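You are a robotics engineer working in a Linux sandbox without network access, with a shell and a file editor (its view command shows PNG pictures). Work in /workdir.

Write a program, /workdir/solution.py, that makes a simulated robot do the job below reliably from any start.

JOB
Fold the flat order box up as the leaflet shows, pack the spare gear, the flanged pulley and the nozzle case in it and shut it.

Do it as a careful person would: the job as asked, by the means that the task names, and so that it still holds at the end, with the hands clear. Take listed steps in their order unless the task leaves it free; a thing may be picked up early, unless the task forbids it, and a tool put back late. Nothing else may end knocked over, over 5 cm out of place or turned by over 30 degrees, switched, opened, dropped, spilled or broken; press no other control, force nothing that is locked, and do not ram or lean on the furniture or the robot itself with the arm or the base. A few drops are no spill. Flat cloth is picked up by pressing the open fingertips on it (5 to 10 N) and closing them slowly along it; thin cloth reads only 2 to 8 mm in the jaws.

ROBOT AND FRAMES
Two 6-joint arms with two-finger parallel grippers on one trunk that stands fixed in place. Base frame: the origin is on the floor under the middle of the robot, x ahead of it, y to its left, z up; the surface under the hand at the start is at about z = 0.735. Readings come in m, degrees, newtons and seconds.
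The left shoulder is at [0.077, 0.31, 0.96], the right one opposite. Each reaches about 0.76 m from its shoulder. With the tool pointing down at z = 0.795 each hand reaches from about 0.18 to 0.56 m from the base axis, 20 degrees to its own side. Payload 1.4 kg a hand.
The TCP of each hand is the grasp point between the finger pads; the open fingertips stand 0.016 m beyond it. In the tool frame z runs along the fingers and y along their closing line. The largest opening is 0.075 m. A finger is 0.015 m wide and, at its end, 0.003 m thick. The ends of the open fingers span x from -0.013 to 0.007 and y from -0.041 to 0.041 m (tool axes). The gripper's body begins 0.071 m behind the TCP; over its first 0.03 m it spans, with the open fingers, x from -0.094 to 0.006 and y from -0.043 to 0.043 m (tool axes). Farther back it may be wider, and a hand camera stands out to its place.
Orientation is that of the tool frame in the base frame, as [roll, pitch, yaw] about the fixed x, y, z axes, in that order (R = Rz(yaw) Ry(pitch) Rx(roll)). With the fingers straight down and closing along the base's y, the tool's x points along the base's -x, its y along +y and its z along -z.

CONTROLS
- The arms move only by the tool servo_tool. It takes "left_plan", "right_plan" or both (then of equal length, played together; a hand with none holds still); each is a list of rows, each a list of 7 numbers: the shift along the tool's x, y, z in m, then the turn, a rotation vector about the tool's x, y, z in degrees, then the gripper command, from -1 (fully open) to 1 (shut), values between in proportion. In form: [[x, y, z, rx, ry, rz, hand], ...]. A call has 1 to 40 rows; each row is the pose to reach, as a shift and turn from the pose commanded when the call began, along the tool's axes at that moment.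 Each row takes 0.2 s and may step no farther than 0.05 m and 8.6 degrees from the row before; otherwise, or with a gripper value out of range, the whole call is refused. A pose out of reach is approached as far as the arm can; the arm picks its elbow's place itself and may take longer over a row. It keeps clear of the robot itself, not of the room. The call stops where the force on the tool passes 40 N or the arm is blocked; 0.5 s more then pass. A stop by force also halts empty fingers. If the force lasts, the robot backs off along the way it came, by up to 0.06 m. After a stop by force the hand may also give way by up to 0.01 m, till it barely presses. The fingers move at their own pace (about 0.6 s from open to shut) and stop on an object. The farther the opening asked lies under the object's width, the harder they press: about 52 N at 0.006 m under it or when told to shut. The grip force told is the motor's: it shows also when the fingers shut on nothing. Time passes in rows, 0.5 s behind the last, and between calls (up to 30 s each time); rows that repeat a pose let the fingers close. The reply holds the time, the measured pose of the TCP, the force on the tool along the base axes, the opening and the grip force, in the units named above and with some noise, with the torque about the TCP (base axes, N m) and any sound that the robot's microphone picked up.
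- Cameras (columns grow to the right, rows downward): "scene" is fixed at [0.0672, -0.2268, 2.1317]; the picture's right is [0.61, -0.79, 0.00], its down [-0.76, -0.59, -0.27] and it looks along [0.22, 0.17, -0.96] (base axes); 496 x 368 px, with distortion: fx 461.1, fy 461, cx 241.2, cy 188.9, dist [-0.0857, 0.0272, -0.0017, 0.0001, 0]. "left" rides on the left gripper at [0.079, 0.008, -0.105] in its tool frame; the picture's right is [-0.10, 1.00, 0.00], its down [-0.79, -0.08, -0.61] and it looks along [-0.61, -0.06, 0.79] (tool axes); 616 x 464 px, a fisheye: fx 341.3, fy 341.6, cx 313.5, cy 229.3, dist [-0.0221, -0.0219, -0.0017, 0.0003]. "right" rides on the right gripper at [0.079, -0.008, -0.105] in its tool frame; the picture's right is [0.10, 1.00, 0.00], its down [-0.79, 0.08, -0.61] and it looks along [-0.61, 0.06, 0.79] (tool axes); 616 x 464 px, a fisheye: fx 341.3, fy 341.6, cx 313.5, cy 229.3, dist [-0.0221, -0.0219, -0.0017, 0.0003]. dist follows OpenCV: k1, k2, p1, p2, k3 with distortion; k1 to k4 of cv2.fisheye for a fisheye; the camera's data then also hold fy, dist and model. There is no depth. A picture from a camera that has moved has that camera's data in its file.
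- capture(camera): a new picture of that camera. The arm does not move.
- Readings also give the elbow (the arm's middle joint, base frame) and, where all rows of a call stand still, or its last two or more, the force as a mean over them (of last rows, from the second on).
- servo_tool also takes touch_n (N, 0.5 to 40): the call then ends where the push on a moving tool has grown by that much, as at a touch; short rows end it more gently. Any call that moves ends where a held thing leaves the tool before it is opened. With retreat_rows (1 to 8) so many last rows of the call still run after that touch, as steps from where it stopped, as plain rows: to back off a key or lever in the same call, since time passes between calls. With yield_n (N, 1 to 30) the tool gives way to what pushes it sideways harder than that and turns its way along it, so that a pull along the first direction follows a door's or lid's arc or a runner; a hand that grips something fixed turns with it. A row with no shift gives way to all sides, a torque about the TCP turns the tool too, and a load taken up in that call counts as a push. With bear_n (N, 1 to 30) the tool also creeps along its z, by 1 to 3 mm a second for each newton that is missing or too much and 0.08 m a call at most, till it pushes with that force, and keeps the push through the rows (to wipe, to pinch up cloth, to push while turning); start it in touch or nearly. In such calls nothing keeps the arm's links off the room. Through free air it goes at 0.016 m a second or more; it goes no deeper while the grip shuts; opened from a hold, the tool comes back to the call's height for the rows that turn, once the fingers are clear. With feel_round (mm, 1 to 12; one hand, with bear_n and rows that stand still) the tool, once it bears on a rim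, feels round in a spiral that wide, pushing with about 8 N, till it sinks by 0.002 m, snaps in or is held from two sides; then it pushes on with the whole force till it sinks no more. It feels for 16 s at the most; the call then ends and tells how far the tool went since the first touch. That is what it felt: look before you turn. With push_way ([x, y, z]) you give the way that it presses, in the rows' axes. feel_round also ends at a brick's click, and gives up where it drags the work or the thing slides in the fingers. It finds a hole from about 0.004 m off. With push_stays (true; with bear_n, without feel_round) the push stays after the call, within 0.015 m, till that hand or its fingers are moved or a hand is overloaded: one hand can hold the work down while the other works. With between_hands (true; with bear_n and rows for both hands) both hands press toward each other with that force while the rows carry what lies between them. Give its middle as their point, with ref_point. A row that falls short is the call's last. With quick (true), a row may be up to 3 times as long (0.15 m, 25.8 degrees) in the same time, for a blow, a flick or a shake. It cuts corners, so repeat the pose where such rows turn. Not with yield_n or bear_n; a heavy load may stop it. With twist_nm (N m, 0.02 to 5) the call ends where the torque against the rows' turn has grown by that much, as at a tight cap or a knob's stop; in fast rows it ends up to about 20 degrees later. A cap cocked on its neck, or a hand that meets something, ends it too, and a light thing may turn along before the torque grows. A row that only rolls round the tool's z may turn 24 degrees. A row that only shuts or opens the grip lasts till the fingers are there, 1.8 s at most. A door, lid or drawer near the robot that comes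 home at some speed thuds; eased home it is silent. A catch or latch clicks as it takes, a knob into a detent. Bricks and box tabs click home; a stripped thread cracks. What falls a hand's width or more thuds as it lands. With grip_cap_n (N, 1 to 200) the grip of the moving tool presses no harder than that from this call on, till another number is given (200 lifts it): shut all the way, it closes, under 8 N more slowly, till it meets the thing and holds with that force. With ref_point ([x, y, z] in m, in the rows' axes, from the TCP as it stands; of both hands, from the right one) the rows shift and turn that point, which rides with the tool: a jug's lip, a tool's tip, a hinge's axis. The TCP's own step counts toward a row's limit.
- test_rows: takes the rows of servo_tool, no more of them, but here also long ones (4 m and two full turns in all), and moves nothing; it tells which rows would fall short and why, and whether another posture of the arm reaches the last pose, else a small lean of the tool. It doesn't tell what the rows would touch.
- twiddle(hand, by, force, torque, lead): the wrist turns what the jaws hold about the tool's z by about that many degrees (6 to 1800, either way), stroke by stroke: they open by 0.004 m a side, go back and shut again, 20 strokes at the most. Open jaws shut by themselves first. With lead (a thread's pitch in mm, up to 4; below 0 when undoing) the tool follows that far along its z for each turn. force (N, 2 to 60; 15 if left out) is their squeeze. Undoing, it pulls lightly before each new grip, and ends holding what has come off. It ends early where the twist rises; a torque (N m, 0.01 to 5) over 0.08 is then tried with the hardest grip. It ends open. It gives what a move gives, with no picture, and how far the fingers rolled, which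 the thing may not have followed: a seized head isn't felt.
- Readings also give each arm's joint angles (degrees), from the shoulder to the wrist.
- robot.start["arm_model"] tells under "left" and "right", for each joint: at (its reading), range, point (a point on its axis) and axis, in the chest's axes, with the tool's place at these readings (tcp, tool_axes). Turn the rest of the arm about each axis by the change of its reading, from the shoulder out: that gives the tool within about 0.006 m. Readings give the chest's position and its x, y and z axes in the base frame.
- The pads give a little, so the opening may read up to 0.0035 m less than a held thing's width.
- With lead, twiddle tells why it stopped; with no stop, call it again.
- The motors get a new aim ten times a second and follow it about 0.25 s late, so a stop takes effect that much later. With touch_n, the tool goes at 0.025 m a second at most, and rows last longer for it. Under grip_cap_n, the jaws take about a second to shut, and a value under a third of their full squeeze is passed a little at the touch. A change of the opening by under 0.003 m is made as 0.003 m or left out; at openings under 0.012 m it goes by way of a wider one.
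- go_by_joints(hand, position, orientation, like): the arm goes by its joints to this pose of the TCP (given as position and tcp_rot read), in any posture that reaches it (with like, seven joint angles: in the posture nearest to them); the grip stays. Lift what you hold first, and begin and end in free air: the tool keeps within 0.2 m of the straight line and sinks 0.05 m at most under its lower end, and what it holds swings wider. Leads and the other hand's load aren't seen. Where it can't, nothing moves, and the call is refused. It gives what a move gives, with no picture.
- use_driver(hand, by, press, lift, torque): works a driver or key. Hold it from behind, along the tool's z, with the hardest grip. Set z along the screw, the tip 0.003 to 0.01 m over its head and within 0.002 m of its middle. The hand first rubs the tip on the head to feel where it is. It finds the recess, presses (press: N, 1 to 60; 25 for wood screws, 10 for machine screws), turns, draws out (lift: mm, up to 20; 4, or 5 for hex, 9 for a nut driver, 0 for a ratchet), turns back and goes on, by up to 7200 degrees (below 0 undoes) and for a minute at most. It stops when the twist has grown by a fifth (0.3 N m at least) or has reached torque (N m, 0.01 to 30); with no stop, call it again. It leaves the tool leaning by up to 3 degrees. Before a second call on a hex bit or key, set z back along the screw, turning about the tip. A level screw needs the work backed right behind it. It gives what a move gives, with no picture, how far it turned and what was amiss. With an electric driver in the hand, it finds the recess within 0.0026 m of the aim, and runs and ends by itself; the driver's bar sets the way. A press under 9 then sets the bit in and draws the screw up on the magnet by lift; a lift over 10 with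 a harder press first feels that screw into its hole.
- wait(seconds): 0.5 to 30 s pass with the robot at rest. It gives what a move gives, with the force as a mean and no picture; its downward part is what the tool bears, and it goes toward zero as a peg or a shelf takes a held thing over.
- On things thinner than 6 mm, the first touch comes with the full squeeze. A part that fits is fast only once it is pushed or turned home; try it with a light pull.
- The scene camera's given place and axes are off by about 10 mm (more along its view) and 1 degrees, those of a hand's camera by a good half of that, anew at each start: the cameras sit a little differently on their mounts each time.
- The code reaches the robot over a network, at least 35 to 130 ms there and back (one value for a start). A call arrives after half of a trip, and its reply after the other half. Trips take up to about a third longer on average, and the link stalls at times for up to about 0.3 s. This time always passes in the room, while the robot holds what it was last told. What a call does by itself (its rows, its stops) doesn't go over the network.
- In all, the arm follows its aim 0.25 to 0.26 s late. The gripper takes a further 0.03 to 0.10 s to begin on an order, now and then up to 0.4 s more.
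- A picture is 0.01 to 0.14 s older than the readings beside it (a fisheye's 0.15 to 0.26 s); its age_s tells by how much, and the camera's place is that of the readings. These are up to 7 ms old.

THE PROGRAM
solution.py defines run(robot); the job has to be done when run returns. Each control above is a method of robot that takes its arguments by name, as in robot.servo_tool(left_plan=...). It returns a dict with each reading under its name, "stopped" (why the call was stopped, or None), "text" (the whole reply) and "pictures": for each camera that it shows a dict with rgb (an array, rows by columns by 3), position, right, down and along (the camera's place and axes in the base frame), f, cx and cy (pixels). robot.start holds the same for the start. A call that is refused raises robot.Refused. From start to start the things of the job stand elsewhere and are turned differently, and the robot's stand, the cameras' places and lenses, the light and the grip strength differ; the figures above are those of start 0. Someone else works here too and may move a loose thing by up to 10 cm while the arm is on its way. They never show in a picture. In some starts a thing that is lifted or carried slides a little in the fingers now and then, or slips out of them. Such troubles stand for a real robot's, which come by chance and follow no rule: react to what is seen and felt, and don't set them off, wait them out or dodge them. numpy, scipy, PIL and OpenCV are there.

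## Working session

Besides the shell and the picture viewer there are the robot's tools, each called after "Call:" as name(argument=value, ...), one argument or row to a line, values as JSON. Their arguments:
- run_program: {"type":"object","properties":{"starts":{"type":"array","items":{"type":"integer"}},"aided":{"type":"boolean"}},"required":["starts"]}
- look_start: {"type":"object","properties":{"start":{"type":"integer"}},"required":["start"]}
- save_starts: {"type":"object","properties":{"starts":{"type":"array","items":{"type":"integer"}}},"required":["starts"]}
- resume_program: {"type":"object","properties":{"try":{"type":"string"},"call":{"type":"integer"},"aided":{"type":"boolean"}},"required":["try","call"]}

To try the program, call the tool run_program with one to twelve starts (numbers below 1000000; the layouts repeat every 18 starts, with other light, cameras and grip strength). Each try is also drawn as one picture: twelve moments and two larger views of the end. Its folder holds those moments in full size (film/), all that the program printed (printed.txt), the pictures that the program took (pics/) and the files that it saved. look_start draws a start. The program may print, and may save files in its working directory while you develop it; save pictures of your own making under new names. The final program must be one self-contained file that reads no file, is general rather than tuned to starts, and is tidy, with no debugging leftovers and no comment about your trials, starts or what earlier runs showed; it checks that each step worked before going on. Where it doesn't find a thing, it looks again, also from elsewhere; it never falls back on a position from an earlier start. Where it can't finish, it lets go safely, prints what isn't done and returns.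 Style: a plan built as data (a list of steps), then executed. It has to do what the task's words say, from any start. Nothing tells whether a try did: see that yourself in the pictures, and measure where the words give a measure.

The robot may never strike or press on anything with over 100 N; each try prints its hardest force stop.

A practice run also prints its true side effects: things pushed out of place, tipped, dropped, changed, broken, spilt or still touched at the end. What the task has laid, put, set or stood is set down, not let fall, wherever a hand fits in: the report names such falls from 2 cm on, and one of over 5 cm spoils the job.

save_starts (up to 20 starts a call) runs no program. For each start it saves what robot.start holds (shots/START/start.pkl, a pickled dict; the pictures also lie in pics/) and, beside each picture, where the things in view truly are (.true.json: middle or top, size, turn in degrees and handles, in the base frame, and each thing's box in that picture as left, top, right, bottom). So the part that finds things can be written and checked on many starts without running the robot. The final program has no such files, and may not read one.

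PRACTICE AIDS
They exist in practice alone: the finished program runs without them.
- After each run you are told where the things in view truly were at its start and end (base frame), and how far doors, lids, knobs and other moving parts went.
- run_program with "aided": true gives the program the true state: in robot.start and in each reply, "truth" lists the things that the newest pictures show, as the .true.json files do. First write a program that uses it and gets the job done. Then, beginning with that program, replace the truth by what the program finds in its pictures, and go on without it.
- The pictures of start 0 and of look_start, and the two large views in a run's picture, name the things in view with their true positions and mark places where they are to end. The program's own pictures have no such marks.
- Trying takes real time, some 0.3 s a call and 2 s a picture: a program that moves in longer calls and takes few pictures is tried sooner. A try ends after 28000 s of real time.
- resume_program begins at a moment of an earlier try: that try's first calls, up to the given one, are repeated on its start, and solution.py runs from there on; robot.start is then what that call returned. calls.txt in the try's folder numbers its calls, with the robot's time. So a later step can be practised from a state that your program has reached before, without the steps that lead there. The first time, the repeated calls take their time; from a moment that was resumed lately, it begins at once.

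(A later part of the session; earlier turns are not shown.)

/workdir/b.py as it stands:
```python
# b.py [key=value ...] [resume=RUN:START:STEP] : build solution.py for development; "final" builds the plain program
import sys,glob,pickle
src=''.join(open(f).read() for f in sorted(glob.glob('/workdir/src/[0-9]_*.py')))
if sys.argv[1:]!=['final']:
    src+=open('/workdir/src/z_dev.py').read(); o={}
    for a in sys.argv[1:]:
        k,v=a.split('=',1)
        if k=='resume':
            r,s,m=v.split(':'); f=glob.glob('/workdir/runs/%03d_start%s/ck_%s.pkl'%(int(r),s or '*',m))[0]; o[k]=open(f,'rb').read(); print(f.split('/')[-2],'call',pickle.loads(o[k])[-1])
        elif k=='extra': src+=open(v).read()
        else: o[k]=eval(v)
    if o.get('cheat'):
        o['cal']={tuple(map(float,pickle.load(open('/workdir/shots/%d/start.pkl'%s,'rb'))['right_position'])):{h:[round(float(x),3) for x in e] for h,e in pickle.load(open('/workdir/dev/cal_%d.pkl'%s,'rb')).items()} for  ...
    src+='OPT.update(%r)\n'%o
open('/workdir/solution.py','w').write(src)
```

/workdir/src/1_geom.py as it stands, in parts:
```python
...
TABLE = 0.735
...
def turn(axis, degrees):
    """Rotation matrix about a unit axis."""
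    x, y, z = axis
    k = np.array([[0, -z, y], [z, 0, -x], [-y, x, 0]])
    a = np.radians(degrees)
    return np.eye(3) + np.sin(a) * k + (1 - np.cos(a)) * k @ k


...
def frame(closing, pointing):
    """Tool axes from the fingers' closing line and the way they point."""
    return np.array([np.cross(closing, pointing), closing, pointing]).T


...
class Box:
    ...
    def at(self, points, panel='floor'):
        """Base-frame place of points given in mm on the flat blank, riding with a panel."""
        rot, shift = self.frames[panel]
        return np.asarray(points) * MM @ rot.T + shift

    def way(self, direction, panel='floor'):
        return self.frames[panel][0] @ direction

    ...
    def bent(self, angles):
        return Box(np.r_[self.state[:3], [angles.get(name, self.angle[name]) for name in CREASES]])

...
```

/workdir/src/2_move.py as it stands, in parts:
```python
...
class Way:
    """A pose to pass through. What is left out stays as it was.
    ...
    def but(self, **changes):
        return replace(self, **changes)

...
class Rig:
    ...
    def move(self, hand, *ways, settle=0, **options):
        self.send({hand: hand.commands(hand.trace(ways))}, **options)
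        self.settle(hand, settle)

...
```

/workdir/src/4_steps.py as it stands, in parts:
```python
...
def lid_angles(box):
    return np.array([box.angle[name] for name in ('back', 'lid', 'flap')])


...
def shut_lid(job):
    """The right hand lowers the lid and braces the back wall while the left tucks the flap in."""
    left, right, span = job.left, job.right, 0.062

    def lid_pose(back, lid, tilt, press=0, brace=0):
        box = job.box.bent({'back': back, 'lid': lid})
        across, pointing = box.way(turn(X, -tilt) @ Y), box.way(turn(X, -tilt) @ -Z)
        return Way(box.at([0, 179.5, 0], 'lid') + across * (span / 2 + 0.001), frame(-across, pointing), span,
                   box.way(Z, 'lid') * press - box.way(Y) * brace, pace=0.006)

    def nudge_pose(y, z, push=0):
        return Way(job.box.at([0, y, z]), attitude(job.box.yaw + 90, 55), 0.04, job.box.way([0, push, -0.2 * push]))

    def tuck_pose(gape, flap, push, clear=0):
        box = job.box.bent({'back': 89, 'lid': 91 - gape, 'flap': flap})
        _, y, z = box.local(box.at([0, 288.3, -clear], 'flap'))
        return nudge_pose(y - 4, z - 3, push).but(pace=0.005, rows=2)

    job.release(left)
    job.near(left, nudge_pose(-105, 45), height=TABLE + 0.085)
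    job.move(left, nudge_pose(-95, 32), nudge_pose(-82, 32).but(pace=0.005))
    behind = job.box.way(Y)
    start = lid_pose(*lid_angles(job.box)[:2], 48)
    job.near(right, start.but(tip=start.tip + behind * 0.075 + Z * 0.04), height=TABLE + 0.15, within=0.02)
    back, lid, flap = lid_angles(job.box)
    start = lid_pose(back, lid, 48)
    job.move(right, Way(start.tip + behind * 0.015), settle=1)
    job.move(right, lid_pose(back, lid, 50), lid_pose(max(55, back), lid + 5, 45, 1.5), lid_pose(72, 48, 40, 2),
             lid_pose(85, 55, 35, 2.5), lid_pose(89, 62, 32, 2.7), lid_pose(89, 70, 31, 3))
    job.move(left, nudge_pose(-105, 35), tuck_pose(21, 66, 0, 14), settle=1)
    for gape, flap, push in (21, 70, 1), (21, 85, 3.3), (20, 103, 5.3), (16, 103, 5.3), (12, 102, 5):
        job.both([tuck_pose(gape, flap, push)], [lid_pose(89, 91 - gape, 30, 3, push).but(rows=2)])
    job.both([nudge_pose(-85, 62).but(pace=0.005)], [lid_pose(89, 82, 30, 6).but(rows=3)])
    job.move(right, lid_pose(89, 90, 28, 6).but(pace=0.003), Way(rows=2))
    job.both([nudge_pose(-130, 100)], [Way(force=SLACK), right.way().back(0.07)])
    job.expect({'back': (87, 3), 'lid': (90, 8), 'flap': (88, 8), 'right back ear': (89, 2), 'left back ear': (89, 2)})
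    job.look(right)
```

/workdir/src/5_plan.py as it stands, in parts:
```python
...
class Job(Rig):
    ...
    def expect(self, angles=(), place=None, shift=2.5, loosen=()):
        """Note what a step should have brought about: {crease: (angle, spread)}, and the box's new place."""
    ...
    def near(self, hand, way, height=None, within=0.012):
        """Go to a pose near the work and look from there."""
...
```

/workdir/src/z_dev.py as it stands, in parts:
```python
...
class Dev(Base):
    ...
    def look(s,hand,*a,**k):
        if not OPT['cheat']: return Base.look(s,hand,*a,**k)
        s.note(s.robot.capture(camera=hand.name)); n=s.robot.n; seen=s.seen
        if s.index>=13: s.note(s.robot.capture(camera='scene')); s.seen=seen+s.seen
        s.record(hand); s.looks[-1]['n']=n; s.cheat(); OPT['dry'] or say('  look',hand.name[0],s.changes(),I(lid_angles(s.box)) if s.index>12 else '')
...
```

Call:
resume_program(
  try="068_start7",
  call=238,
  aided=true,
)

```text
start 7: the program ran to its end; ended at 800 s after 169 calls; force stops 0; side effects: none; picture: runs/071_start7/film.png
truly, at the start (base frame, m): flat order box middle [0.505, -0.191, 0.736], turned 164.0 degrees; spare gear middle [0.437, 0.154, 0.754], turned -96.0 degrees; flat order box inside top [0.505, -0.193, 0.738], turned 164.0 degrees; flanged pulley middle [0.52, 0.145, 0.754], turned -96.0 degrees; nozzle case middle [0.602, 0.135, 0.754], turned -92.0 degrees; flat order box right side middle [0.394, -0.16, 0.736], turned to 0.0 degrees (shut 90.0, open 0.0); order board middle [0.515, 0.145, 0.74], turned -96.0 degrees; flat order box right back ear middle [0.367, -0.256, 0.736], turned to 0.0 degrees (shut 90.0, open 0.0); flat order box right front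 ear middle [0.423, -0.061, 0.736], turned to -0.0 degrees (shut 90.0, open 0.0); flat order box right lid wing middle [0.349, -0.354, 0.736], turned to 0.0 degrees (shut 90.0, open 0.0); flat order box back wall middle [0.478, -0.288, 0.736], turned to -0.0 degrees (shut 90.0, open 0.0); flat order box front wall middle [0.533, -0.095, 0.736], turned to -0.0 degrees (shut 90.0, open 0.0); flat order box wall top middle [0.541, -0.068, 0.736], turned to -0.0 degrees (shut 90.0, open 0.0); flat order box inner wall middle [0.548, -0.042, 0.736], turned to 0.0 degrees (shut 90.0, open 0.0); flat order box lid middle [0.451, -0.38, 0.736], turned to 0.0 degrees (shut 90.0, open 0.0); flat order box left side middle [0.617, -0.223, 0.736], turned to 0.0 degrees (shut 90.0, open 0.0)
truly, at the end (base frame, m): flat order box middle [0.409, 0.013, 0.736], turned 174.0 degrees; spare gear middle [0.363, -0.01, 0.746], turned -151.0 degrees; flat order box inside top [0.409, 0.012, 0.738], turned 174.0 degrees; flanged pulley middle [0.45, -0.013, 0.746], turned -150.0 degrees; nozzle case middle [0.412, 0.039, 0.746], turned 175.0 degrees; flat order box lid middle [0.396, -0.119, 0.832], turned to 44.8 degrees (shut 90.0, open 0.0); flat order box wall top middle [0.417, 0.087, 0.785], turned to 88.5 degrees (shut 90.0, open 0.0); flat order box inner wall middle [0.416, 0.083, 0.761], turned to 90.7 degrees (shut 90.0, open 0.0); flat order box front wall middle [0.417, 0.09, 0.761], turned to 89.4 degrees (shut 90.0, open 0.0); flat order box lid flap middle [0.396, -0.122, 0.917], turned to 52.9 degrees (shut 90.0, open 0.0); flat order box right lid wing middle [0.31, -0.093, 0.839], turned to 84.9 degrees (shut 90.0, open 0.0); flat order box left lid wing middle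 [0.484, -0.11, 0.839], turned to 92.4 degrees (shut 90.0, open 0.0); flat order box right side middle [0.318, 0.022, 0.761], turned to 89.1 degrees (shut 90.0, open 0.0); flat order box left side middle [0.501, 0.004, 0.761], turned to 89.2 degrees (shut 90.0, open 0.0); flat order box back wall middle [0.4, -0.083, 0.749], turned to 32.3 degrees (shut 90.0, open 0.0); flat order box right back ear middle [0.337, -0.056, 0.761], turned to 83.8 degrees (shut 90.0, open 0.0)
truly, parts that move: flat order box right side turns from 90 (shut) to 0 (open) degrees: 0 at the start, 0 to 89.3 on the way, 89.1 at the end; flat order box right back ear turns from 90 (shut) to 0 (open) degrees: 0 at the start, 0 to 107.7 on the way, 83.8 at the end; flat order box right front ear turns from 90 (shut) to 0 (open) degrees: -0 at the start, -0 to 89.7 on the way, 89.6 at the end; flat order box right lid wing turns from 90 (shut) to 0 (open) degrees: 0 at the start, 0 to 162.9 on the way, 84.9 at the end; flat order box back wall turns from 90 (shut) to 0 (open) degrees: -0 at the start, -0 to 61.7 on the way, 32.3 at the end; flat order box front wall turns from 90 (shut) to 0 (open) degrees: -0 at the start, -0 to 90.5 on the way, 89.4 at the end; flat order box wall top turns from 90 (shut) to 0 (open) degrees: -0 at the start, -0 to 91.3 on the way, 88.5 at the end; flat order box inner wall turns from 90 (shut) to 0 (open) degrees: 0 at the start, 0 to 91.1 on the way, 90.7 at the end
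```

```bash
cd /workdir; cat runs/071_start7/log.txt
```

```text
14 fold the right wing in (call 240, 495s) b=31 
     l -105,-55,21 e -3,-1,1 F -1,0,-9 w9 @437,-126,132 
   # right 15 8,-1
     r 123,158,166 e -2,0,6 F -2,-2,-5 w60 l=44 
  look r  35,39,0
     r 115,145,123 e 0,0,6 F -2,-1,-5 w2 
     r 64,134,129 e -3,0,4 F -2,1,8 w2 @432,-126,130 l=41 fl=-13 rw=152 
     r 87,119,187 e -1,-2,5 F 0,0,2 w15 l=43 fl=0 rw=79 
  look r  34,37,0
15 fold the left wing in (call 249, 519s) 
   # right 15 15,1
     r -126,163,169 e -1,1,0 F -2,1,5 w60 @434,-127,131 
  look r  33,38,0
     r -115,151,124 e 0,-1,3 F 0,0,3 w2 
     r -59,143,127 e -2,-2,3 F -2,-1,-3 w2 l=46 fl=-19 lw=156 
     r -84,126,187 e -2,-2,4 F 1,0,0 w15 l=42 fl=-6 rbe=83 lw=81 
  look r  33,36,-6
16 set the left wing (call 257, 538s) 
     r -111,165,170 e -1,0,0 F 0,1,7 w46 
  look r  32,37,-6
     r -69,154,126 e 0,-2,1 F -1,1,5 w5 l=44 fl=-3 lw=172 
     r -111,151,181 e -2,-2,2 F 0,2,8 w44 l=40 lw=94 
  look r  29,34,-3
17 set the right wing (call 264, 553s) 
     r 114,182,157 e -2,-1,5 F -2,-4,-7 w44 
  look r  29,35,-3
     r 67,163,119 e 1,0,2 F -2,-4,-9 w7 @439,-128,134 rw=163 
     r 112,162,172 e 0,-2,5 F 0,-1,-1 w47 rw=90 
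  look r  28,36,-3
18 fold the flap (call 272, 573s) 
     r -106,338,218 e -1,0,-3 F 0,0,-4 w75 b=25 
     l 95,-45,21 e 2,1,1 F 0,0,-8 w9 @400,-99,174 
   # right 15 -25,-55,1
     r -23,210,202 e -2,0,1 F 7,2,8 w60 
  look r  27,37,-3
     r -23,193,165 e -2,-1,3 F 5,1,5 w2 fl=-1 
     r -25,210,123 e 0,-3,0 F 5,1,-4 w2 l=27 fl=116 
     r -24,142,179 e -1,0,3 F -1,1,-3 w2 l=48 fl=53 
     r 26,119,245 e -2,1,4 F -3,1,-2 w50 l=44 
  look r  31,41,53
19 pack the spare gear (call 283, 600s) 
     r 93,352,218 e 0,1,-3 F 0,0,-6 w75 b=28 
     l 34,-71,71 e 0,0,3 F 1,-1,3 w36 @399,-96,174 
   # left 12 49,15,-180
     l -4,-260,51 e 0,0,2 F 0,0,0 w75 
     l -4,-261,51 e 0,0,2 F 1,0,2 w75 
  look l  31,40,53
     l -14,-251,13 e 1,-1,1 F 0,0,1 w41 
     l 43,24,30 e -1,-2,0 F 0,0,-2 w41 
     l 43,22,27 e -1,0,3 F 0,0,0 w41 
     l 44,22,29 e -2,0,2 F 0,0,1 w41 
     l 41,29,6 e 1,-1,0 F 0,0,0 w55 
     l 44,20,81 e -2,0,5 F 1,-1,5 w75 
  look l  30,41,53
  look l  30,41,53
20 pack the flanged pulley (call 299, 625s) 
   # left 12 51,30,-180
     l -81,-261,49 e 0,0,1 F 0,0,-1 w75 
     l -80,-261,49 e 0,-1,1 F 1,0,1 w75 
  look l  31,40,53
     l -98,-250,15 e 1,-1,0 F -1,0,-1 w42 
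     l -40,18,28 e -2,-1,1 F 0,0,0 w42 
     l -41,17,28 e -1,0,1 F 0,-1,1 w42 
     l -42,17,28 e 0,0,1 F 0,0,1 w42 
     l -43,30,8 e 1,0,0 F 0,0,-1 w56 
     l -40,15,77 e -2,-1,7 F 0,-1,2 w75 
  look l  30,40,53
  look l  30,40,53
21 pack the nozzle case (call 313, 644s) 
   # left 12 88,25,180
     l -163,-247,51 e 1,-2,1 F -1,0,-3 w75 
     l -162,-249,47 e -1,-1,4 F 0,-1,0 w75 
  look l  31,39,53
     l -179,-252,14 e 0,1,1 F 0,0,-1 w59 
     l 1,-31,29 e -1,-1,1 F 0,0,-1 w59 
     l 0,-32,29 e 0,0,1 F 0,0,0 w59 
     l 0,-32,29 e 0,0,1 F 0,0,1 w59 
     l 0,-21,7 e 0,-1,0 F 0,0,0 w72 @401,-97,174 
     l 0,-36,79 e 0,1,5 F 0,-1,2 w75 
  look l  31,39,53
  look l  31,39,53
22 shut the lid (call 327, 667s) 
     l -1,-104,45 e 1,-1,0 F 0,-1,1 w40 
  look l  31,40,53
     l 0,-83,31 e 0,1,1 F -1,2,-2 w40 
     r 2,236,93 e -2,-2,0 F 0,0,1 w62 
  look r  31,40,53
     r 1,180,52 e -1,-6,2 F -1,-2,0 w62 
     r 1,175,53 e -1,-1,0 F 0,-2,1 w62 
     r -4,70,74 e 4,-16,-20 F 0,-14,-23 w62 @408,-71,177 b=60 l=63 rbe=102 lbe=105 
     l -1,-89,87 e 1,4,5 F 1,0,1 w40 @415,-15,174 b=41 l=56 rbe=85 rw=87 lbe=85 
     l -1,-86,92 e 1,1,1 F 1,0,1 w40 
     l -1,-72,84 e 1,-3,-2 F 0,1,-1 w40 @414,-10,173 
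     r 0,55,49 e 0,0,6 F 0,-1,1 w62 
     l 2,-60,84 e -2,-10,-6 F 0,1,0 w40 @414,-2,173 l=52 
     r 3,48,51 e -3,6,4 F 0,-1,2 w62 
     l 2,-46,84 e -2,-18,-11 F 0,1,-1 w40 @416,7,173 
     r 0,39,53 e 0,15,0 F 0,-1,2 w62 
     l 3,-47,73 e -3,-18,-9 F 0,1,0 w40 b=39 
     r 0,39,50 e 0,14,1 F 0,-2,1 w62 
     l 5,-48,62 e -5,-19,-8 F 0,-1,1 w40 @416,9,173 
     r 1,39,45 e -1,13,1 F 0,-1,0 w62 
     l 3,-82,61 e -3,-3,1 F 0,-1,0 w40 b=32 l=45 
     r 6,60,25 e -6,-9,19 F 0,0,2 w62 
     r 7,65,16 e -7,-14,21 F 0,-1,1 w62 
     l 3,-129,97 e -3,-1,3 F 0,-2,2 w40 
     r 3,86,93 e -3,-3,6 F 0,2,7 w62 
  look r  35,41,53
     r 90,463,220 e 1,1,-5 F 1,0,-5 w75 
     l 22,-72,60 e 0,-1,1 F 0,0,0 w40 
  look l  35,39,53
     l -1,-73,21 e 1,0,1 F 0,0,1 w9 
     l 8,36,21 e 0,2,1 F 1,0,-7 w9 @396,-95,174 
     l 30,-73,71 e 0,0,3 F 2,-1,4 w36 
     l 0,-104,44 e 0,-1,1 F 0,-1,1 w40 
  look l  33,42,53
     l 1,-82,31 e -1,0,1 F 0,1,-1 w40 
     r 2,231,96 e -2,-3,1 F -1,-1,1 w62 
  look r  33,41,53
     r 2,174,55 e -2,-5,2 F 0,-2,0 w62 
     r 4,169,55 e -4,0,2 F -1,-1,2 w62 
     r -3,69,74 e 3,-15,-19 F 0,-14,-23 w62 @403,-70,177 b=62 l=62 rbe=105 lbe=107 
     l -1,-89,87 e 1,3,6 F 1,-1,1 w40 @408,-12,175 b=40 l=55 rbe=85 rw=85 lbe=85 
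     l 0,-86,92 e 0,1,1 F 1,-1,1 w40 
     l 0,-72,84 e 0,-3,-2 F 0,1,-1 w40 @408,-8,174 
     r 0,55,48 e 0,-1,7 F 0,-1,1 w62 
     l 1,-59,85 e -1,-11,-7 F 0,1,0 w40 @408,1,174 l=52 
     r 2,48,50 e -2,6,5 F 0,-1,3 w62 
     l 3,-47,82 e -3,-17,-9 F 0,1,0 w40 @409,9,174 
     r 0,39,52 e 0,15,2 F 0,-1,3 w62 
     l 4,-48,73 e -4,-18,-9 F 0,0,0 w40 @409,11,174 b=39 
     r 0,39,49 e 0,14,1 F 0,-1,2 w62 
     l 4,-49,63 e -4,-18,-9 F 0,-1,1 w40 
     r 0,39,45 e 0,13,1 F 0,-1,1 w62 
     l 2,-82,62 e -2,-3,0 F 0,-1,0 w40 b=32 l=45 
     r 7,60,24 e -7,-9,19 F 0,0,3 w62 
     r 8,65,16 e -8,-15,21 F 0,0,2 w62 
     l 2,-130,96 e -2,0,4 F 0,-1,2 w40 
     r 2,86,93 e -2,-2,6 F 0,2,7 w62 
  look r  34,42,53
     r 92,463,220 e -1,1,-5 F 0,0,-4 w75 
     l 23,-73,60 e 0,0,1 F 0,0,0 w40 
  look l  35,39,53
     l -2,-71,21 e 2,-2,1 F 0,0,-2 w9 i=91 
     l 1,37,22 e 2,3,0 F 1,0,-6 w9 @397,-94,175 rbe=84 
     l 29,-73,71 e 1,0,3 F 1,-1,3 w36 b=30 l=43 
     l 0,-104,45 e 0,-1,0 F 0,0,1 w40 
  look l  33,39,53
     l 1,-82,32 e -1,0,0 F -1,1,-1 w40 
     r 3,234,96 e -3,-2,1 F -1,0,2 w62 
  look r  33,39,53
     r 1,176,54 e -1,-5,2 F -1,-2,0 w62 
     r 0,172,55 e 0,-1,1 F -1,-1,1 w62 
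     r -3,70,74 e 3,-16,-20 F 0,-13,-22 w62 @403,-69,178 b=61 l=63 rbe=108 lbe=108 lw=92 
     l -2,-88,87 e 2,3,6 F 1,-1,1 w40 @409,-12,175 t=88 b=41 l=55 rbe=85 lbe=85 
     l 0,-87,94 e 0,1,-1 F 1,0,1 w40 
     l 0,-72,84 e 0,-2,-2 F 0,1,-1 w40 @408,-7,174 
     r 1,56,48 e -1,-1,6 F 0,-1,1 w62 
     l 2,-60,85 e -2,-10,-7 F 0,0,0 w40 @408,2,174 l=52 
     r 2,48,51 e -2,6,3 F 0,-1,3 w62 
     l 4,-47,83 e -4,-17,-10 F 0,0,0 w40 @409,10,174 
     r 0,40,52 e 0,14,1 F 0,-2,2 w62 
     l 3,-48,74 e -3,-18,-10 F 0,0,0 w40 b=39 
     r 0,39,50 e 0,13,0 F 0,-2,1 w62 
     l 4,-49,63 e -4,-18,-9 F 0,0,1 w40 @409,13,174 b=37 l=54 
     r 1,39,44 e -1,13,2 F 0,-1,0 w62 
     l 3,-83,62 e -3,-2,0 F 0,-1,1 w40 b=32 l=45 
     r 7,60,24 e -7,-9,20 F 0,0,2 w62 
     r 5,65,17 e -5,-15,20 F 0,-1,1 w62 
     l 2,-130,96 e -2,0,4 F 0,-1,1 w40 
     r 3,86,93 e -3,-3,6 F -1,2,7 w62 
  look r  35,42,53
LEFT ['shut the lid'] 
```

```bash
cd /workdir; ls runs/065_start3; tail -42 runs/065_start3/log.txt | cut -c1-170; grep -n "^def press_pose" -A34 runs/065_start3/solution.py | cut -c1-330
```

```text
calls.txt
ck_l.pkl
ck_m.pkl
ck_n.pkl
film
film.png
log.pkl
log.txt
pics
printed.txt
solution.py
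pick l 16,-216,15 e 2,0,-1 F -0.3,0.5,-2.2 w41 rs=89 rfe=90 fw=89 wt=90 iw=89 rlw=93 l=40 ls=89 lfe=90 lf=53
carry l 44,23,31 e -2,-1,0 F 0.0,0.3,-1.1 w41 rs=89 rfe=90 rbe=85 fw=89 wt=90 iw=89 bw=36 rlw=93 l=40 ls=89 lbe=85
carry l 44,22,30 e -2,0,1 F -0.1,-0.1,0.8 w41 rs=89 rfe=90 rbe=85 fw=89 wt=90 iw=89 bw=36 rlw=93 l=40 ls=89 lbe=85
carry l 43,21,30 e -1,1,1 F 0.1,-0.5,1.9 w41 rs=89 rfe=90 rbe=85 fw=89 wt=90 iw=89 bw=36 rlw=93 l=40 ls=89 lbe=85
set l 40,30,7 e 2,-1,-1 F 0.1,-0.1,1.1 w55 rs=89 rfe=90 rbe=85 fw=89 wt=90 iw=89 bw=32 rlw=91 ls=89 lfe=90 lbe=84
snap left rs=89 rfe=90 rbe=85 fw=89 wt=90 iw=89 bw=32 rlw=91 l=38 ls=89 lbe=84
spare gear 41,22,11 -301.0 0
#pack 8.25911550929954 49.111671466318384 30 354.0
snap left rs=89 rfe=90 fw=89 wt=90 iw=89 rlw=91 l=38 ls=89 lfe=90 lf=53
pick l -66,-241,17 e 4,-1,-2 F -1.5,0.7,-4.1 w42 rs=89 rfe=90 fw=89 wt=90 iw=89 rlw=91 l=38 ls=89 lfe=90 lf=53
carry l -41,18,29 e -1,-1,0 F -0.0,0.4,-0.7 w42 rs=89 rfe=90 rbe=85 fw=89 wt=90 iw=89 bw=32 ls=89 lfe=90 lbe=84 llw=94
carry l -42,18,28 e 0,-1,1 F -0.3,0.4,-0.7 w42 rs=89 rfe=90 rbe=85 fw=89 wt=90 iw=89 bw=32 ls=89 lfe=90 lbe=84 llw=94
carry l -41,18,27 e -1,-1,3 F -0.1,-0.4,0.8 w42 rs=89 rfe=90 rbe=85 fw=89 wt=90 iw=89 bw=32 ls=89 lfe=90 lbe=84 llw=94
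set l -43,31,11 e 1,-1,-4 F -0.3,0.6,-1.0 w56 rs=89 rfe=90 rbe=85 fw=89 wt=90 iw=89 bw=32 ls=89 lfe=90 lbe=84 llw=94
snap left rs=89 rfe=90 rbe=85 fw=89 wt=90 iw=89 bw=32 l=38 ls=89 lfe=90 lbe=84
flanged pulley -42,18,11 -305.0 0
#pack 10.5 106.0 15 354.0
snap left rfe=90 fw=89 wt=90 iw=89 bw=32 rlw=91 l=38 ls=89 lfe=90 lf=53
pick l -141,-271,14 e 1,1,1 F -0.5,-0.1,-3.0 w59 rfe=90 fw=89 wt=90 iw=89 bw=32 rlw=91 l=38 ls=89 lfe=90 lf=53
carry l 1,-32,31 e -1,0,0 F 0.2,0.1,-0.0 w59 rs=89 rfe=90 rbe=85 fw=89 wt=90 iw=89 bw=32 l=38 ls=89 lfe=90 lbe=84
carry l 2,-34,28 e -2,2,3 F 0.1,-0.0,0.3 w59 rs=89 rfe=90 rbe=85 fw=89 wt=90 iw=89 bw=32 l=38 ls=89 lfe=90 lbe=84
carry l 1,-33,29 e -1,1,2 F -0.0,0.1,1.1 w59 rs=89 rfe=90 rbe=85 fw=89 wt=90 iw=89 bw=32 l=38 ls=89 lfe=90 lbe=84
set l -2,-25,8 e 2,-1,-1 F -0.1,0.1,-0.2 w72 rs=89 rfe=90 rbe=85 fw=89 wt=90 iw=89 bw=32 l=38 ls=89 lfe=90 lbe=84
snap left rs=89 rfe=90 rbe=85 fw=89 wt=90 iw=89 bw=32 l=38 ls=89 lfe=90 lbe=84
nozzle case 0,-34,11 1.0 0
MARK m call 320
snap right rs=89 rbe=85 fw=89 wt=90 iw=89 bw=32 rlw=91 l=38 ls=89 lbe=84 lf=53
lower 0,90,73 e -2,2,2 F 0,-2,-2 w62 | 67 58 53 91 94 88 88 @399,-96,736 173 t0
lower 0,59,59 e -2,2,2 F 0,-1,-2 w62 | 84 70 53 91 94 89 89 @399,-94,736 173 t0
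lower 0,56,53 e -1,2,1 F 0,-1,-4 w62 | 86 76 53 91 94 89 89
MARK n call 329
tuck 2,-70,84 e -1,0,-2 F -1,2,-2 w40 | 86 77 55 91 94 89 89
tuck 2,-64,80 e -1,-2,-2 F -1,4,-2 w40 | 86 77 73 91 94 89 89
tuck 0,-62,78 e 1,1,-5 F -1,7,-3 w40 | 86 78 84 91 94 89 89 @399,-95,736 173 t0
tuck -5,-64,72 e 5,1,-8 F -1,8,-4 w40 | 86 78 86 91 94 89 89 @399,-95,736 174 t0
tuck -3,-63,58 e 3,-1,-4 F 0,6,-2 w40 | 86 81 98 91 94 89 89
home 0,53,39 e -1,1,4 F 0,-1,-6 w62 | 87 90 89 91 94 89 89
home -1,53,36 e 0,1,0 F 0,-1,-14 w62 | 88 95 85 91 94 90 90
wait rs=90 rbe=90 fw=89 wt=90 iw=89 bw=88 rlw=91 l=95 ls=90 lbe=90 lf=85
home 2,82,88 e -2,0,1 F 0,1,2 w62 | 88 95 85 91 94 90 90
snap left rs=90 rbe=90 fw=89 wt=90 iw=89 bw=88 rlw=91 l=95 ls=90 lf=85
snap right rs=90 rfe=90 rbe=90 fw=89 wt=90 iw=89 bw=88 rlw=91 l=95 ls=90 lf=85
919:def press_pose(b,back,lid,tau,r=55,N=0,brace=0,w=0.062):
920-    c=b.bent({'back':back,'lid':lid}); T=turn(X,-tau); e=b.way(T@Y); z=b.way(T@-Z)
921-    return dict(tip=c.at([0,124.5+r,0],'lid')+e*(w/2+0.001),rot=frame(e*np.sign(e@turn(Z,90)@unit(b.origin-[0.06,-0.3,TABLE])),z),width=w,force=c.way(Z,'lid')*N-b.way(Y)*brace)
922-def nudge_pose(b,y,z,F=(0,0),tilt=55):
923-    return dict(tip=b.at([0,y,z]),rot=attitude(b.yaw+90,tilt),width=0.04,force=b.rot@np.r_[0,F])
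924-def tuck_pose(b,beta,flap,F,off=0):
925-    c=b.bent({'back':89,'lid':91-beta,'flap':flap}); p=b.local(c.at([0,266.3+22,-off],'flap')); return nudge_pose(b,p[1]-4,p[2]-3,F)
926-def shut(G,L,R):
927-    b=G.box; G.show=LSHOW; b0,l0=b.angle['back'],b.angle['lid']; G.tag='_'
928-    k=nudge_pose(b,-95,32); G.travel(L,settle=1,tip=k['tip'],rot=k['rot'],width=0.04); G.move(L,Way(**nudge_pose(b,-82,32),pace=0.005))
929-    k=press_pose(b,b0,l0,48); G.travel(R,k['tip']+b.way(Y)*0.075+Z*0.04,k['rot'],k['width'],height=TABLE+0.15); G.move(R,Way(k['tip']+b.way(Y)*0.015),settle=1); G.snap('right')
930-    for a in(((b0,l0,50,0),(55,l0+5,45,1.5),(72,48,40,2)),((85,55,35,2.5),(89,62,32,2.7)),((89,70,31,3),)):
931-        G.tag='_lower'; G.move(R,*[Way(**press_pose(b,*v[:3],N=v[3]),pace=0.006) for v in a]); report(G,R)
932-    G.mark('n'); G.tag='_'; G.move(L,Way(**nudge_pose(b,-105,35)),Way(**tuck_pose(b,21,66,(0,0),14)),settle=1)
933-    for beta,flap,F in((21,70,1),(21,85,3.3),(20,103,5.3),(16,103,5.3),(12,102,5)):
934-        G.tag='_tuck'; G.both([Way(**tuck_pose(b,beta,flap,(F,-0.2*F)),pace=0.005,rows=2)],[Way(**press_pose(b,89,91-beta,30,N=3,brace=F),rows=2)]); report(G,L)
935-    G.tag='_home'; G.both([Way(**nudge_pose(b,-85,62),pace=0.005)],[Way(**press_pose(b,89,82,30,N=6),rows=3)]); report(G,R)
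936-    G.move(R,Way(**press_pose(b,89,90,28,N=6),pace=0.003),Way(**press_pose(b,89,91,28,N=12),rows=2)); report(G,R)
937-    G.both([Way(**nudge_pose(b,-130,100))],[Way(force=[0,0,0]),Way(R.tip-R.rot[:,2]*0.06)]); G.wait(2); report(G,R)
938-def fold_flap(G,R,top=116):
939-    b=G.box; a0=np.array([b.angle[n] for n in('back','lid','flap')]); G.show=LSHOW; O=G.left.arm.hull(G.left.q); path=[(23,19,top),(37,37,54)]
940-    m,o=choose(R,product((-25,0),(-55,-45,-30),(1,-1)),lambda *o:[backed(flap_pose(b,*a,*o),d) for a,d in((a0,0.04),(path[0],0),(path[1],0.04))],lambda s,l,f:abs(l)*0.1+abs(s)*0.05,15,O); G.say('#flap',m,o)
941-    P=lambda a:flap_pose(b,*a,*o); k=P(a0); G.tag='_'; u=b.way(Y,'flap')
942-    G.travel(R,k['tip']+u*0.04,k['rot'],0.06,height=TABLE+0.22,settle=1); G.tag='_pinch'; G.move(R,Way(k['tip'],pace=0.01),Way(width=0,rows=4)); report(G,R)
943-    for c,F in zip(path,(2.5,0)):
944-        F0=R.force[:3]; F=b.way(np.r_[0,U(42)])*F; G.tag='_flap'; G.move(R,*[Way(**P(a0+(c-a0)*t),force=F0+(F-F0)*t) for t in np.linspace(0,1,8)[1:]]); report(G,R); a0=np.array(c)
945-    G.move(R,Way(width=0.05,rows=4)); G.move(R,Way(R.tip-R.rot[:,2]*0.05),Way(R.tip-R.rot[:,2]*0.06+Z*0.04)); report(G,R); G.expect(b.bent({'flap':56,'back':33,'lid':34}))
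946-def prog(G,L,R):
947-    G.wait(0.5); G.expect(G.box); L.command,L.sent=read_pose(G.reply,"left"),L.q; turn_tray(G,L,(395,-100,174)); G.snap('scene'); fold_flap(G,R); G.mark('l')
948-    G.travel(R,np.array([0.3,-0.42,0.98]),attitude(-30),0.05,height=0.98); G.move(L,Way(width=0.04,force=[0,0,0],rows=3)); G.move(L,Way(L.tip-L.rot[:,2]*0.07)); G.snap('left')
949-    pack(G,L,'spare gear',(42,27),0.043); pack(G,L,'flanged pulley',(-42,27),0.044); pack(G,L,'nozzle case',(0,-27),0.06); G.mark('m'); shut(G,L,R); G.snap('left'); G.snap('right')
950-
951-RESUME=b'\x80\x04\x95\xb9$\x00\x00\x00\x00\x00\x00(}\x94(\x8c\x04left\x94}\x94(\x8c\x04name\x94\x8c\x04left\x94\x8c\x01q\x94\x8c\x16numpy._core.multiarray\x94\x8c\x0c_reconstruct\x94\x93\x94\x8c\x05numpy\x94\x8c\x07ndarray\x94\x93\x94K\x00\x85\x94C\x01b\x94\x87\x94R\x94(K\x01K\x06\x85\x94h\t\x8c\x05dtype\x94\x93\x94\x8c\x02f
```

```bash
cd /workdir; python3 - <<'E'
s=open('src/4_steps.py').read()
s=s.replace("""    left, right, span = job.left, job.right, 0.062

    def lid_pose(back, lid, tilt, press=0, brace=0):
        box = job.box.bent({'back': back, 'lid': lid})
        across, pointing = box.way(turn(X, -tilt) @ Y), box.way(turn(X, -tilt) @ -Z)
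        return Way(box.at([0, 179.5, 0], 'lid') + across * (span / 2 + 0.001), frame(-across, pointing), span,
                   box.way(Z, 'lid') * press - box.way(Y) * brace, pace=0.006)
""","""    left, right = job.left, job.right

    def lid_pose(back, lid, tilt, press=0, brace=0, spread=1):
        box, span = job.box.bent({'back': back, 'lid': lid}), 0.062 * spread
        across, pointing = box.way(turn(X, -tilt) @ Y), box.way(turn(X, -tilt) @ -Z)
        return Way(box.at([0, 144.5 + 35 * spread, 0], 'lid') + across * (span / 2 + 0.001), frame(-across, pointing),
                   span, box.way(Z, 'lid') * press - box.way(Y) * brace, pace=0.006)
""")
a=s.index("    start = lid_pose(*lid_angles(job.box)[:2], 48)"); b=s.index("    job.move(left, nudge_pose(-105, 35)")
s=s[:a]+"""    start = lid_pose(*lid_angles(job.box)[:2], 50, spread=0)
    job.near(right, start.but(tip=start.tip + behind * 0.075 + Z * 0.04), height=TABLE + 0.15, within=0.02)
    back, lid, flap = lid_angles(job.box)
    start = lid_pose(back, lid, 50, spread=0)
    job.move(right, Way(start.tip + behind * 0.015), settle=1)
    job.move(right, start, *[lid_pose(max(back, angle), lid + more, tilt, press, spread=0)
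                             for angle, more, tilt, press in ((55, 4, 48, 2), (75, 8, 45, 3.2), (89, 12, 40, 4.5))])
    job.move(right, lid_pose(89, 56, 35, 3.5, spread=0.5), lid_pose(89, 62, 32, 2.7))
    job.move(right, lid_pose(89, 70, 31, 3))
"""+s[b:]
open('src/4_steps.py','w').write(s)
E
python3 b.py cheat=1 verbose=1 resume=71:7:22; python3 dry.py 7 | tail -1; python3 b.py cheat=1 verbose=1 resume=71:7:22
```

```text
071_start7 call 327
071_start7 call 327
```

Call:
resume_program(
  try="071_start7",
  call=327,
  aided=true,
)

```text
start 7: the program ran to its end; ended at 775 s after 81 calls; force stops 0; side effects: order box lid is still touched; picture: runs/072_start7/film.png
truly, at the start (base frame, m): flat order box middle [0.505, -0.191, 0.736], turned 164.0 degrees; spare gear middle [0.437, 0.154, 0.754], turned -96.0 degrees; flat order box inside top [0.505, -0.193, 0.738], turned 164.0 degrees; flanged pulley middle [0.52, 0.145, 0.754], turned -96.0 degrees; nozzle case middle [0.602, 0.135, 0.754], turned -92.0 degrees; flat order box right side middle [0.394, -0.16, 0.736], turned to 0.0 degrees (shut 90.0, open 0.0); order board middle [0.515, 0.145, 0.74], turned -96.0 degrees; flat order box right back ear middle [0.367, -0.256, 0.736], turned to 0.0 degrees (shut 90.0, open 0.0); flat order box right front ear middle [0.423, -0.061, 0.736], turned to -0.0 degrees (shut 90.0, open 0.0); flat order box right lid wing middle [0.349, -0.354, 0.736], turned to 0.0 degrees (shut 90.0, open 0.0); flat order box back wall middle [0.478, -0.288, 0.736], turned to -0.0 degrees (shut 90.0, open 0.0); flat order box front wall middle [0.533, -0.095, 0.736], turned to -0.0 degrees (shut 90.0, open 0.0); flat order box wall top middle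 [0.541, -0.068, 0.736], turned to -0.0 degrees (shut 90.0, open 0.0); flat order box inner wall middle [0.548, -0.042, 0.736], turned to 0.0 degrees (shut 90.0, open 0.0); flat order box lid middle [0.451, -0.38, 0.736], turned to 0.0 degrees (shut 90.0, open 0.0); flat order box left side middle [0.617, -0.223, 0.736], turned to 0.0 degrees (shut 90.0, open 0.0)
truly, at the end (base frame, m): flat order box middle [0.399, -0.083, 0.736], turned 174.0 degrees; flat order box lid middle [0.394, -0.142, 0.841], turned to 56.7 degrees (shut 90.0, open 0.0); flat order box wall top middle [0.407, -0.01, 0.785], turned to 89.9 degrees (shut 90.0, open 0.0); flat order box back wall middle [0.391, -0.17, 0.758], turned to 65.1 degrees (shut 90.0, open 0.0); flat order box right lid wing middle [0.308, -0.116, 0.834], turned to 89.0 degrees (shut 90.0, open 0.0); flat order box front wall middle [0.407, -0.007, 0.761], turned to 89.4 degrees (shut 90.0, open 0.0); flat order box inner wall middle [0.406, -0.014, 0.761], turned to 89.2 degrees (shut 90.0, open 0.0); flat order box right back ear middle [0.328, -0.151, 0.761], turned to 87.7 degrees (shut 90.0, open 0.0); flat order box left lid wing middle [0.481, -0.133, 0.834], turned to 92.9 degrees (shut 90.0, open 0.0); flat order box lid flap middle [0.399, -0.085, 0.902], turned to 55.4 degrees (shut 90.0, open 0.0); flat order box right side middle [0.308, -0.074, 0.761], turned to 89.2 degrees (shut 90.0, open 0.0); order board middle [0.515, 0.145, 0.74], turned -96.0 degrees; leaflet middle [0.781, -0.205, 0.868], turned -97.0 degrees
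truly, parts that move: flat order box right side turns from 90 (shut) to 0 (open) degrees: 0 at the start, 0 to 89.3 on the way, 89.2 at the end; flat order box right back ear turns from 90 (shut) to 0 (open) degrees: 0 at the start, 0 to 90.9 on the way, 87.7 at the end; flat order box right front ear turns from 90 (shut) to 0 (open) degrees: -0 at the start, -0 to 89.7 on the way, 89.6 at the end; flat order box right lid wing turns from 90 (shut) to 0 (open) degrees: 0 at the start, 0 to 162.9 on the way, 89 at the end; flat order box back wall turns from 90 (shut) to 0 (open) degrees: -0 at the start, -0 to 90.6 on the way, 65.1 at the end; flat order box front wall turns from 90 (shut) to 0 (open) degrees: -0 at the start, -0 to 90.1 on the way, 89.4 at the end; flat order box wall top turns from 90 (shut) to 0 (open) degrees: -0 at the start, -0 to 91.3 on the way, 89.9 at the end; flat order box inner wall turns from 90 (shut) to 0 (open) degrees: 0 at the start, 0 to 89.9 on the way, 89.2 at the end
```

```bash
cd /workdir; cat runs/072_start7/log.txt | head -50
```

```text
22 shut the lid (call 329, 668s) 
     l -1,-104,44 e 1,-1,1 F 0,-1,1 w40 
  look l  31,40,53
     l 1,-82,31 e -1,0,1 F -1,1,-2 w40 
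     r 0,204,83 e 0,-2,0 F -1,0,1 w0 
  look r  31,40,53
     r 1,147,41 e -1,-6,3 F -1,-3,0 w0 
     r 1,143,42 e -1,-1,2 F -1,-2,1 w0 
     r 1,63,61 e -1,0,1 F -1,-3,-2 w0 @402,-89,175 b=81 l=61 rbe=91 lbe=89 
     r 1,57,56 e -1,0,5 F 0,0,1 w62 b=84 l=71 rbe=89 
     r 1,55,51 e -1,-1,3 F 0,-1,-2 w62 l=76 
     l 2,-99,76 e -2,13,17 F 0,2,0 w40 fl=38 
     l 1,-97,83 e -1,11,9 F 0,4,0 w40 l=73 
     l 2,-84,74 e -2,10,8 F 0,5,0 w40 l=70 fl=69 
     r 1,57,56 e -1,-3,-1 F 0,-4,-6 w62 
     l 3,-72,73 e -3,2,5 F 0,4,2 w40 @401,-85,175 b=90 l=59 fl=101 
     r 2,51,59 e -2,3,-4 F 0,-5,-4 w61 
     l 1,-58,74 e -1,-6,-1 F 1,4,1 w40 @403,-76,175 fl=133 
     r 1,44,59 e -1,10,-5 F -1,-5,-3 w61 
     l 1,-59,66 e -1,-6,-3 F 0,4,0 w40 b=88 l=64 
     r 1,43,56 e -1,10,-6 F 0,-5,-4 w61 
     l 1,-63,54 e -1,-4,0 F 0,4,0 w40 b=85 l=72 fl=126 
     r 1,43,52 e -1,9,-5 F 0,-5,-5 w61 
     l 2,-84,55 e -2,-1,7 F 1,-2,4 w40 l=74 fl=104 
     r 1,43,51 e -1,8,-7 F 0,-1,-10 w62 
     r 1,42,51 e -1,8,-14 F 0,-2,-14 w62 
     l 1,-129,98 e -1,-1,2 F 1,-1,2 w40 @402,-73,174 b=59 l=54 fl=70 rbe=87 lbe=87 
     r 5,83,95 e -5,0,4 F -1,2,6 w62 
  look r  61,51,70
     r 95,377,219 e -2,2,-4 F 0,0,-2 w74 b=48 l=47 
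     l 22,-73,61 e 0,0,-1 F 0,0,0 w40 
  look l  50,44,70
     l 0,-72,22 e 0,-1,0 F -1,0,-1 w9 
     l 3,-47,22 e 1,2,0 F 0,0,-8 w9 @398,-96,174 
     l 29,-73,70 e 1,0,4 F 2,-1,4 w36 @397,-94,174 
     l -1,-104,44 e 1,-1,1 F 0,0,1 w40 
  look l  49,43,70
     l 0,-82,31 e 0,0,1 F -1,1,-1 w40 
     r 2,187,95 e -2,-3,2 F 0,0,2 w0 
  look r  49,43,70
     r 1,129,54 e -1,-5,3 F -1,-2,1 w0 
     r 1,125,55 e -1,-1,2 F 0,-2,1 w0 
     r 3,63,57 e -3,-1,4 F 0,-2,-2 w0 b=90 l=66 rbe=90 
     r 1,46,73 e -1,11,-12 F 0,0,-5 w61 b=85 l=75 
     r 2,43,71 e -2,11,-17 F -1,-2,-9 w61 l=81 
     l 1,-86,89 e -1,1,4 F 0,1,-1 w40 fl=67 
     l 0,-85,93 e 0,-1,0 F 0,0,-1 w40 
     l -1,-71,87 e 1,-4,-5 F 0,1,-1 w40 b=87 l=82 fl=65 
     r 2,42,70 e -2,12,-16 F -1,-1,-7 w61 
     l 2,-59,82 e -2,-11,-4 F 0,0,0 w40 @397,-92,174 b=90 l=80 
```

```bash
cd /workdir; tail -4 runs/072_start7/log.txt; python3 - <<'E'
s=open('src/4_steps.py').read()
s=s.replace("job.box.bent({'back': back, 'lid': lid}), 0.062 * spread","job.box.bent({'back': back, 'lid': lid}), 0.036 + 0.026 * spread")
s=s.replace("lid_pose(89, 56, 35, 3.5, spread=0.5), lid_pose(89, 62, 32, 2.7))","lid_pose(89, 57, 38, 3.5, spread=0.5), lid_pose(89, 63, 34, 2.7))")
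s=s.replace("""    job.move(left, nudge_pose(-105, 35), tuck_pose(21, 66, 0, 14), settle=1)
""","""    job.move(left, nudge_pose(-125, 40), nudge_pose(-125, 95))
    job.expect({'back': (85, 4), 'lid': (75, 6)}, shift=5)
    job.look(left)
    job.move(left, tuck_pose(21, 66, 0, 14), settle=1)
""")
open('src/4_steps.py','w').write(s)
E
python3 b.py cheat=1 verbose=1 resume=71:7:22
```

```text
     l 2,-130,96 e -2,0,4 F 0,-1,2 w40 b=65 l=57 fl=55 rbe=88 
     r 5,83,95 e -5,0,3 F -1,2,5 w62 
  look r  67,54,55
LEFT ['shut the lid'] 
071_start7 call 327
```

Call:
resume_program(
  try="071_start7",
  call=327,
  aided=true,
)

```text
start 7: the program ran to its end; ended at 800 s after 96 calls; force stops 0; side effects: order box lid is still touched; picture: runs/073_start7/film.png
truly, at the start (base frame, m): flat order box middle [0.505, -0.191, 0.736], turned 164.0 degrees; spare gear middle [0.437, 0.154, 0.754], turned -96.0 degrees; flat order box inside top [0.505, -0.193, 0.738], turned 164.0 degrees; flanged pulley middle [0.52, 0.145, 0.754], turned -96.0 degrees; nozzle case middle [0.602, 0.135, 0.754], turned -92.0 degrees; flat order box right side middle [0.394, -0.16, 0.736], turned to 0.0 degrees (shut 90.0, open 0.0); order board middle [0.515, 0.145, 0.74], turned -96.0 degrees; flat order box right back ear middle [0.367, -0.256, 0.736], turned to 0.0 degrees (shut 90.0, open 0.0); flat order box right front ear middle [0.423, -0.061, 0.736], turned to -0.0 degrees (shut 90.0, open 0.0); flat order box right lid wing middle [0.349, -0.354, 0.736], turned to 0.0 degrees (shut 90.0, open 0.0); flat order box back wall middle [0.478, -0.288, 0.736], turned to -0.0 degrees (shut 90.0, open 0.0); flat order box front wall middle [0.533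, -0.095, 0.736], turned to -0.0 degrees (shut 90.0, open 0.0); flat order box wall top middle [0.541, -0.068, 0.736], turned to -0.0 degrees (shut 90.0, open 0.0); flat order box inner wall middle [0.548, -0.042, 0.736], turned to 0.0 degrees (shut 90.0, open 0.0); flat order box lid middle [0.451, -0.38, 0.736], turned to 0.0 degrees (shut 90.0, open 0.0); flat order box left side middle [0.617, -0.223, 0.736], turned to 0.0 degrees (shut 90.0, open 0.0)
truly, at the end (base frame, m): flat order box middle [0.398, -0.079, 0.736], turned 175.0 degrees; flat order box lid middle [0.393, -0.133, 0.839], turned to 57.9 degrees (shut 90.0, open 0.0); flat order box back wall middle [0.39, -0.165, 0.759], turned to 67.0 degrees (shut 90.0, open 0.0); flat order box wall top middle [0.404, -0.006, 0.785], turned to 89.7 degrees (shut 90.0, open 0.0); flat order box right lid wing middle [0.307, -0.109, 0.831], turned to 88.2 degrees (shut 90.0, open 0.0); flat order box front wall middle [0.404, -0.002, 0.761], turned to 89.4 degrees (shut 90.0, open 0.0); flat order box left lid wing middle [0.48, -0.124, 0.831], turned to 92.0 degrees (shut 90.0, open 0.0); flat order box right back ear middle [0.327, -0.147, 0.761], turned to 87.9 degrees (shut 90.0, open 0.0); flat order box left back ear middle [0.456, -0.159, 0.761], turned to 87.9 degrees (shut 90.0, open 0.0); flat order box inner wall middle [0.404, -0.01, 0.761], turned to 89.5 degrees (shut 90.0, open 0.0); flat order box lid flap middle [0.398, -0.073, 0.902], turned to 44.7 degrees (shut 90.0, open 0.0); flat order box right side middle [0.306, -0.071, 0.761], turned to 89.3 degrees (shut 90.0, open 0.0); flat order box left side middle [0.489, -0.087, 0.761], turned to 89.2 degrees (shut 90.0, open 0.0); order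 board middle [0.515, 0.145, 0.74], turned -96.0 degrees; leaflet middle [0.781, -0.205, 0.868], turned -97.0 degrees
truly, parts that move: flat order box right side turns from 90 (shut) to 0 (open) degrees: 0 at the start, 0 to 89.3 on the way, 89.3 at the end; flat order box right back ear turns from 90 (shut) to 0 (open) degrees: 0 at the start, 0 to 94.5 on the way, 87.9 at the end; flat order box right front ear turns from 90 (shut) to 0 (open) degrees: -0 at the start, -0 to 89.7 on the way, 89.6 at the end; flat order box right lid wing turns from 90 (shut) to 0 (open) degrees: 0 at the start, 0 to 89.7 on the way, 88.2 at the end; flat order box back wall turns from 90 (shut) to 0 (open) degrees: -0 at the start, -0 to 90.5 on the way, 67 at the end; flat order box front wall turns from 90 (shut) to 0 (open) degrees: -0 at the start, -0 to 90.1 on the way, 89.4 at the end; flat order box wall top turns from 90 (shut) to 0 (open) degrees: -0 at the start, -0 to 91.1 on the way, 89.7 at the end; flat order box inner wall turns from 90 (shut) to 0 (open) degrees: 0 at the start, 0 to 90 on the way, 89.5 at the end
```

```bash
cd /workdir; cat runs/073_start7/log.txt | head -40
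```

```text
22 shut the lid (call 329, 668s) 
     l 0,-104,44 e 0,-1,1 F 0,-1,1 w40 
  look l  31,40,53
     l 1,-82,31 e -1,0,1 F 0,1,-2 w40 
     r 1,216,70 e -1,-3,0 F -1,0,1 w36 
  look r  31,40,53
     r 1,160,27 e -1,-6,3 F -1,-3,0 w36 
     r 2,154,29 e -2,-1,1 F 0,-2,1 w36 
     r 1,84,51 e -1,-7,0 F 0,-7,-6 w36 @403,-84,175 b=70 l=58 rbe=94 lbe=95 
     r 3,63,49 e -3,-7,10 F 0,-2,1 w62 @401,-85,175 b=90 l=66 rbe=90 lbe=90 
     r 4,62,48 e -4,-8,6 F 0,-4,-5 w62 
     l 0,-124,92 e 0,-1,3 F 0,-1,1 w40 @401,-83,175 l=70 
  look l  93,67,54
     l 0,-86,90 e 0,0,2 F 0,1,-2 w40 
     l 1,-86,90 e -1,0,3 F 0,1,-1 w40 
     l -1,-75,82 e 1,1,0 F -1,3,-2 w40 @402,-70,175 b=88 l=79 
     r 5,57,45 e -5,-3,9 F 0,-1,1 w62 
     l -1,-64,82 e 1,-6,-4 F 0,2,0 w40 @400,-78,175 b=86 l=81 fl=57 
     r 3,49,48 e -3,5,7 F 0,-2,2 w62 
     l -1,-64,77 e 1,-1,-3 F -1,7,-3 w40 l=83 fl=64 
     r 3,49,47 e -3,5,6 F 0,-4,2 w62 
     l 0,-64,70 e 0,-1,-7 F -1,6,-3 w40 l=85 fl=55 lw=93 
     r 3,49,47 e -3,3,3 F 0,-5,0 w62 
     l -1,-63,65 e 1,-4,-11 F -1,6,-3 w40 @401,-80,175 l=88 fl=37 
     r 2,50,41 e -2,1,5 F 0,-4,0 w62 
     l 3,-84,59 e -3,-1,3 F 0,-1,0 w40 
     r 2,50,41 e -2,1,3 F 0,-1,-6 w62 
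     r 3,49,40 e -3,2,-3 F 0,-1,-9 w63 b=89 fl=34 
     l 1,-130,96 e -1,0,4 F 1,-1,1 w40 b=66 l=58 fl=45 rbe=88 lbe=88 
     r 4,84,94 e -4,0,5 F -1,2,5 w62 
  look r  68,55,45
     r 100,369,219 e -2,2,-4 F 0,0,-2 w75 b=50 l=50 
     l 22,-72,60 e 0,-1,1 F 0,0,0 w40 
  look l  52,46,45
     l -1,-71,21 e 1,-2,1 F 0,0,-1 w9 @400,-82,175 rbe=86 lbe=86 
     l 1,-53,21 e 1,1,1 F 1,0,-7 w9 @399,-96,175 
     l 30,-73,71 e 0,0,3 F 1,-1,2 w36 @398,-94,175 
     l 0,-104,44 e 0,-1,1 F 0,0,0 w40 
  look l  50,46,45
     l 1,-82,31 e -1,0,1 F -1,1,-2 w40 
```

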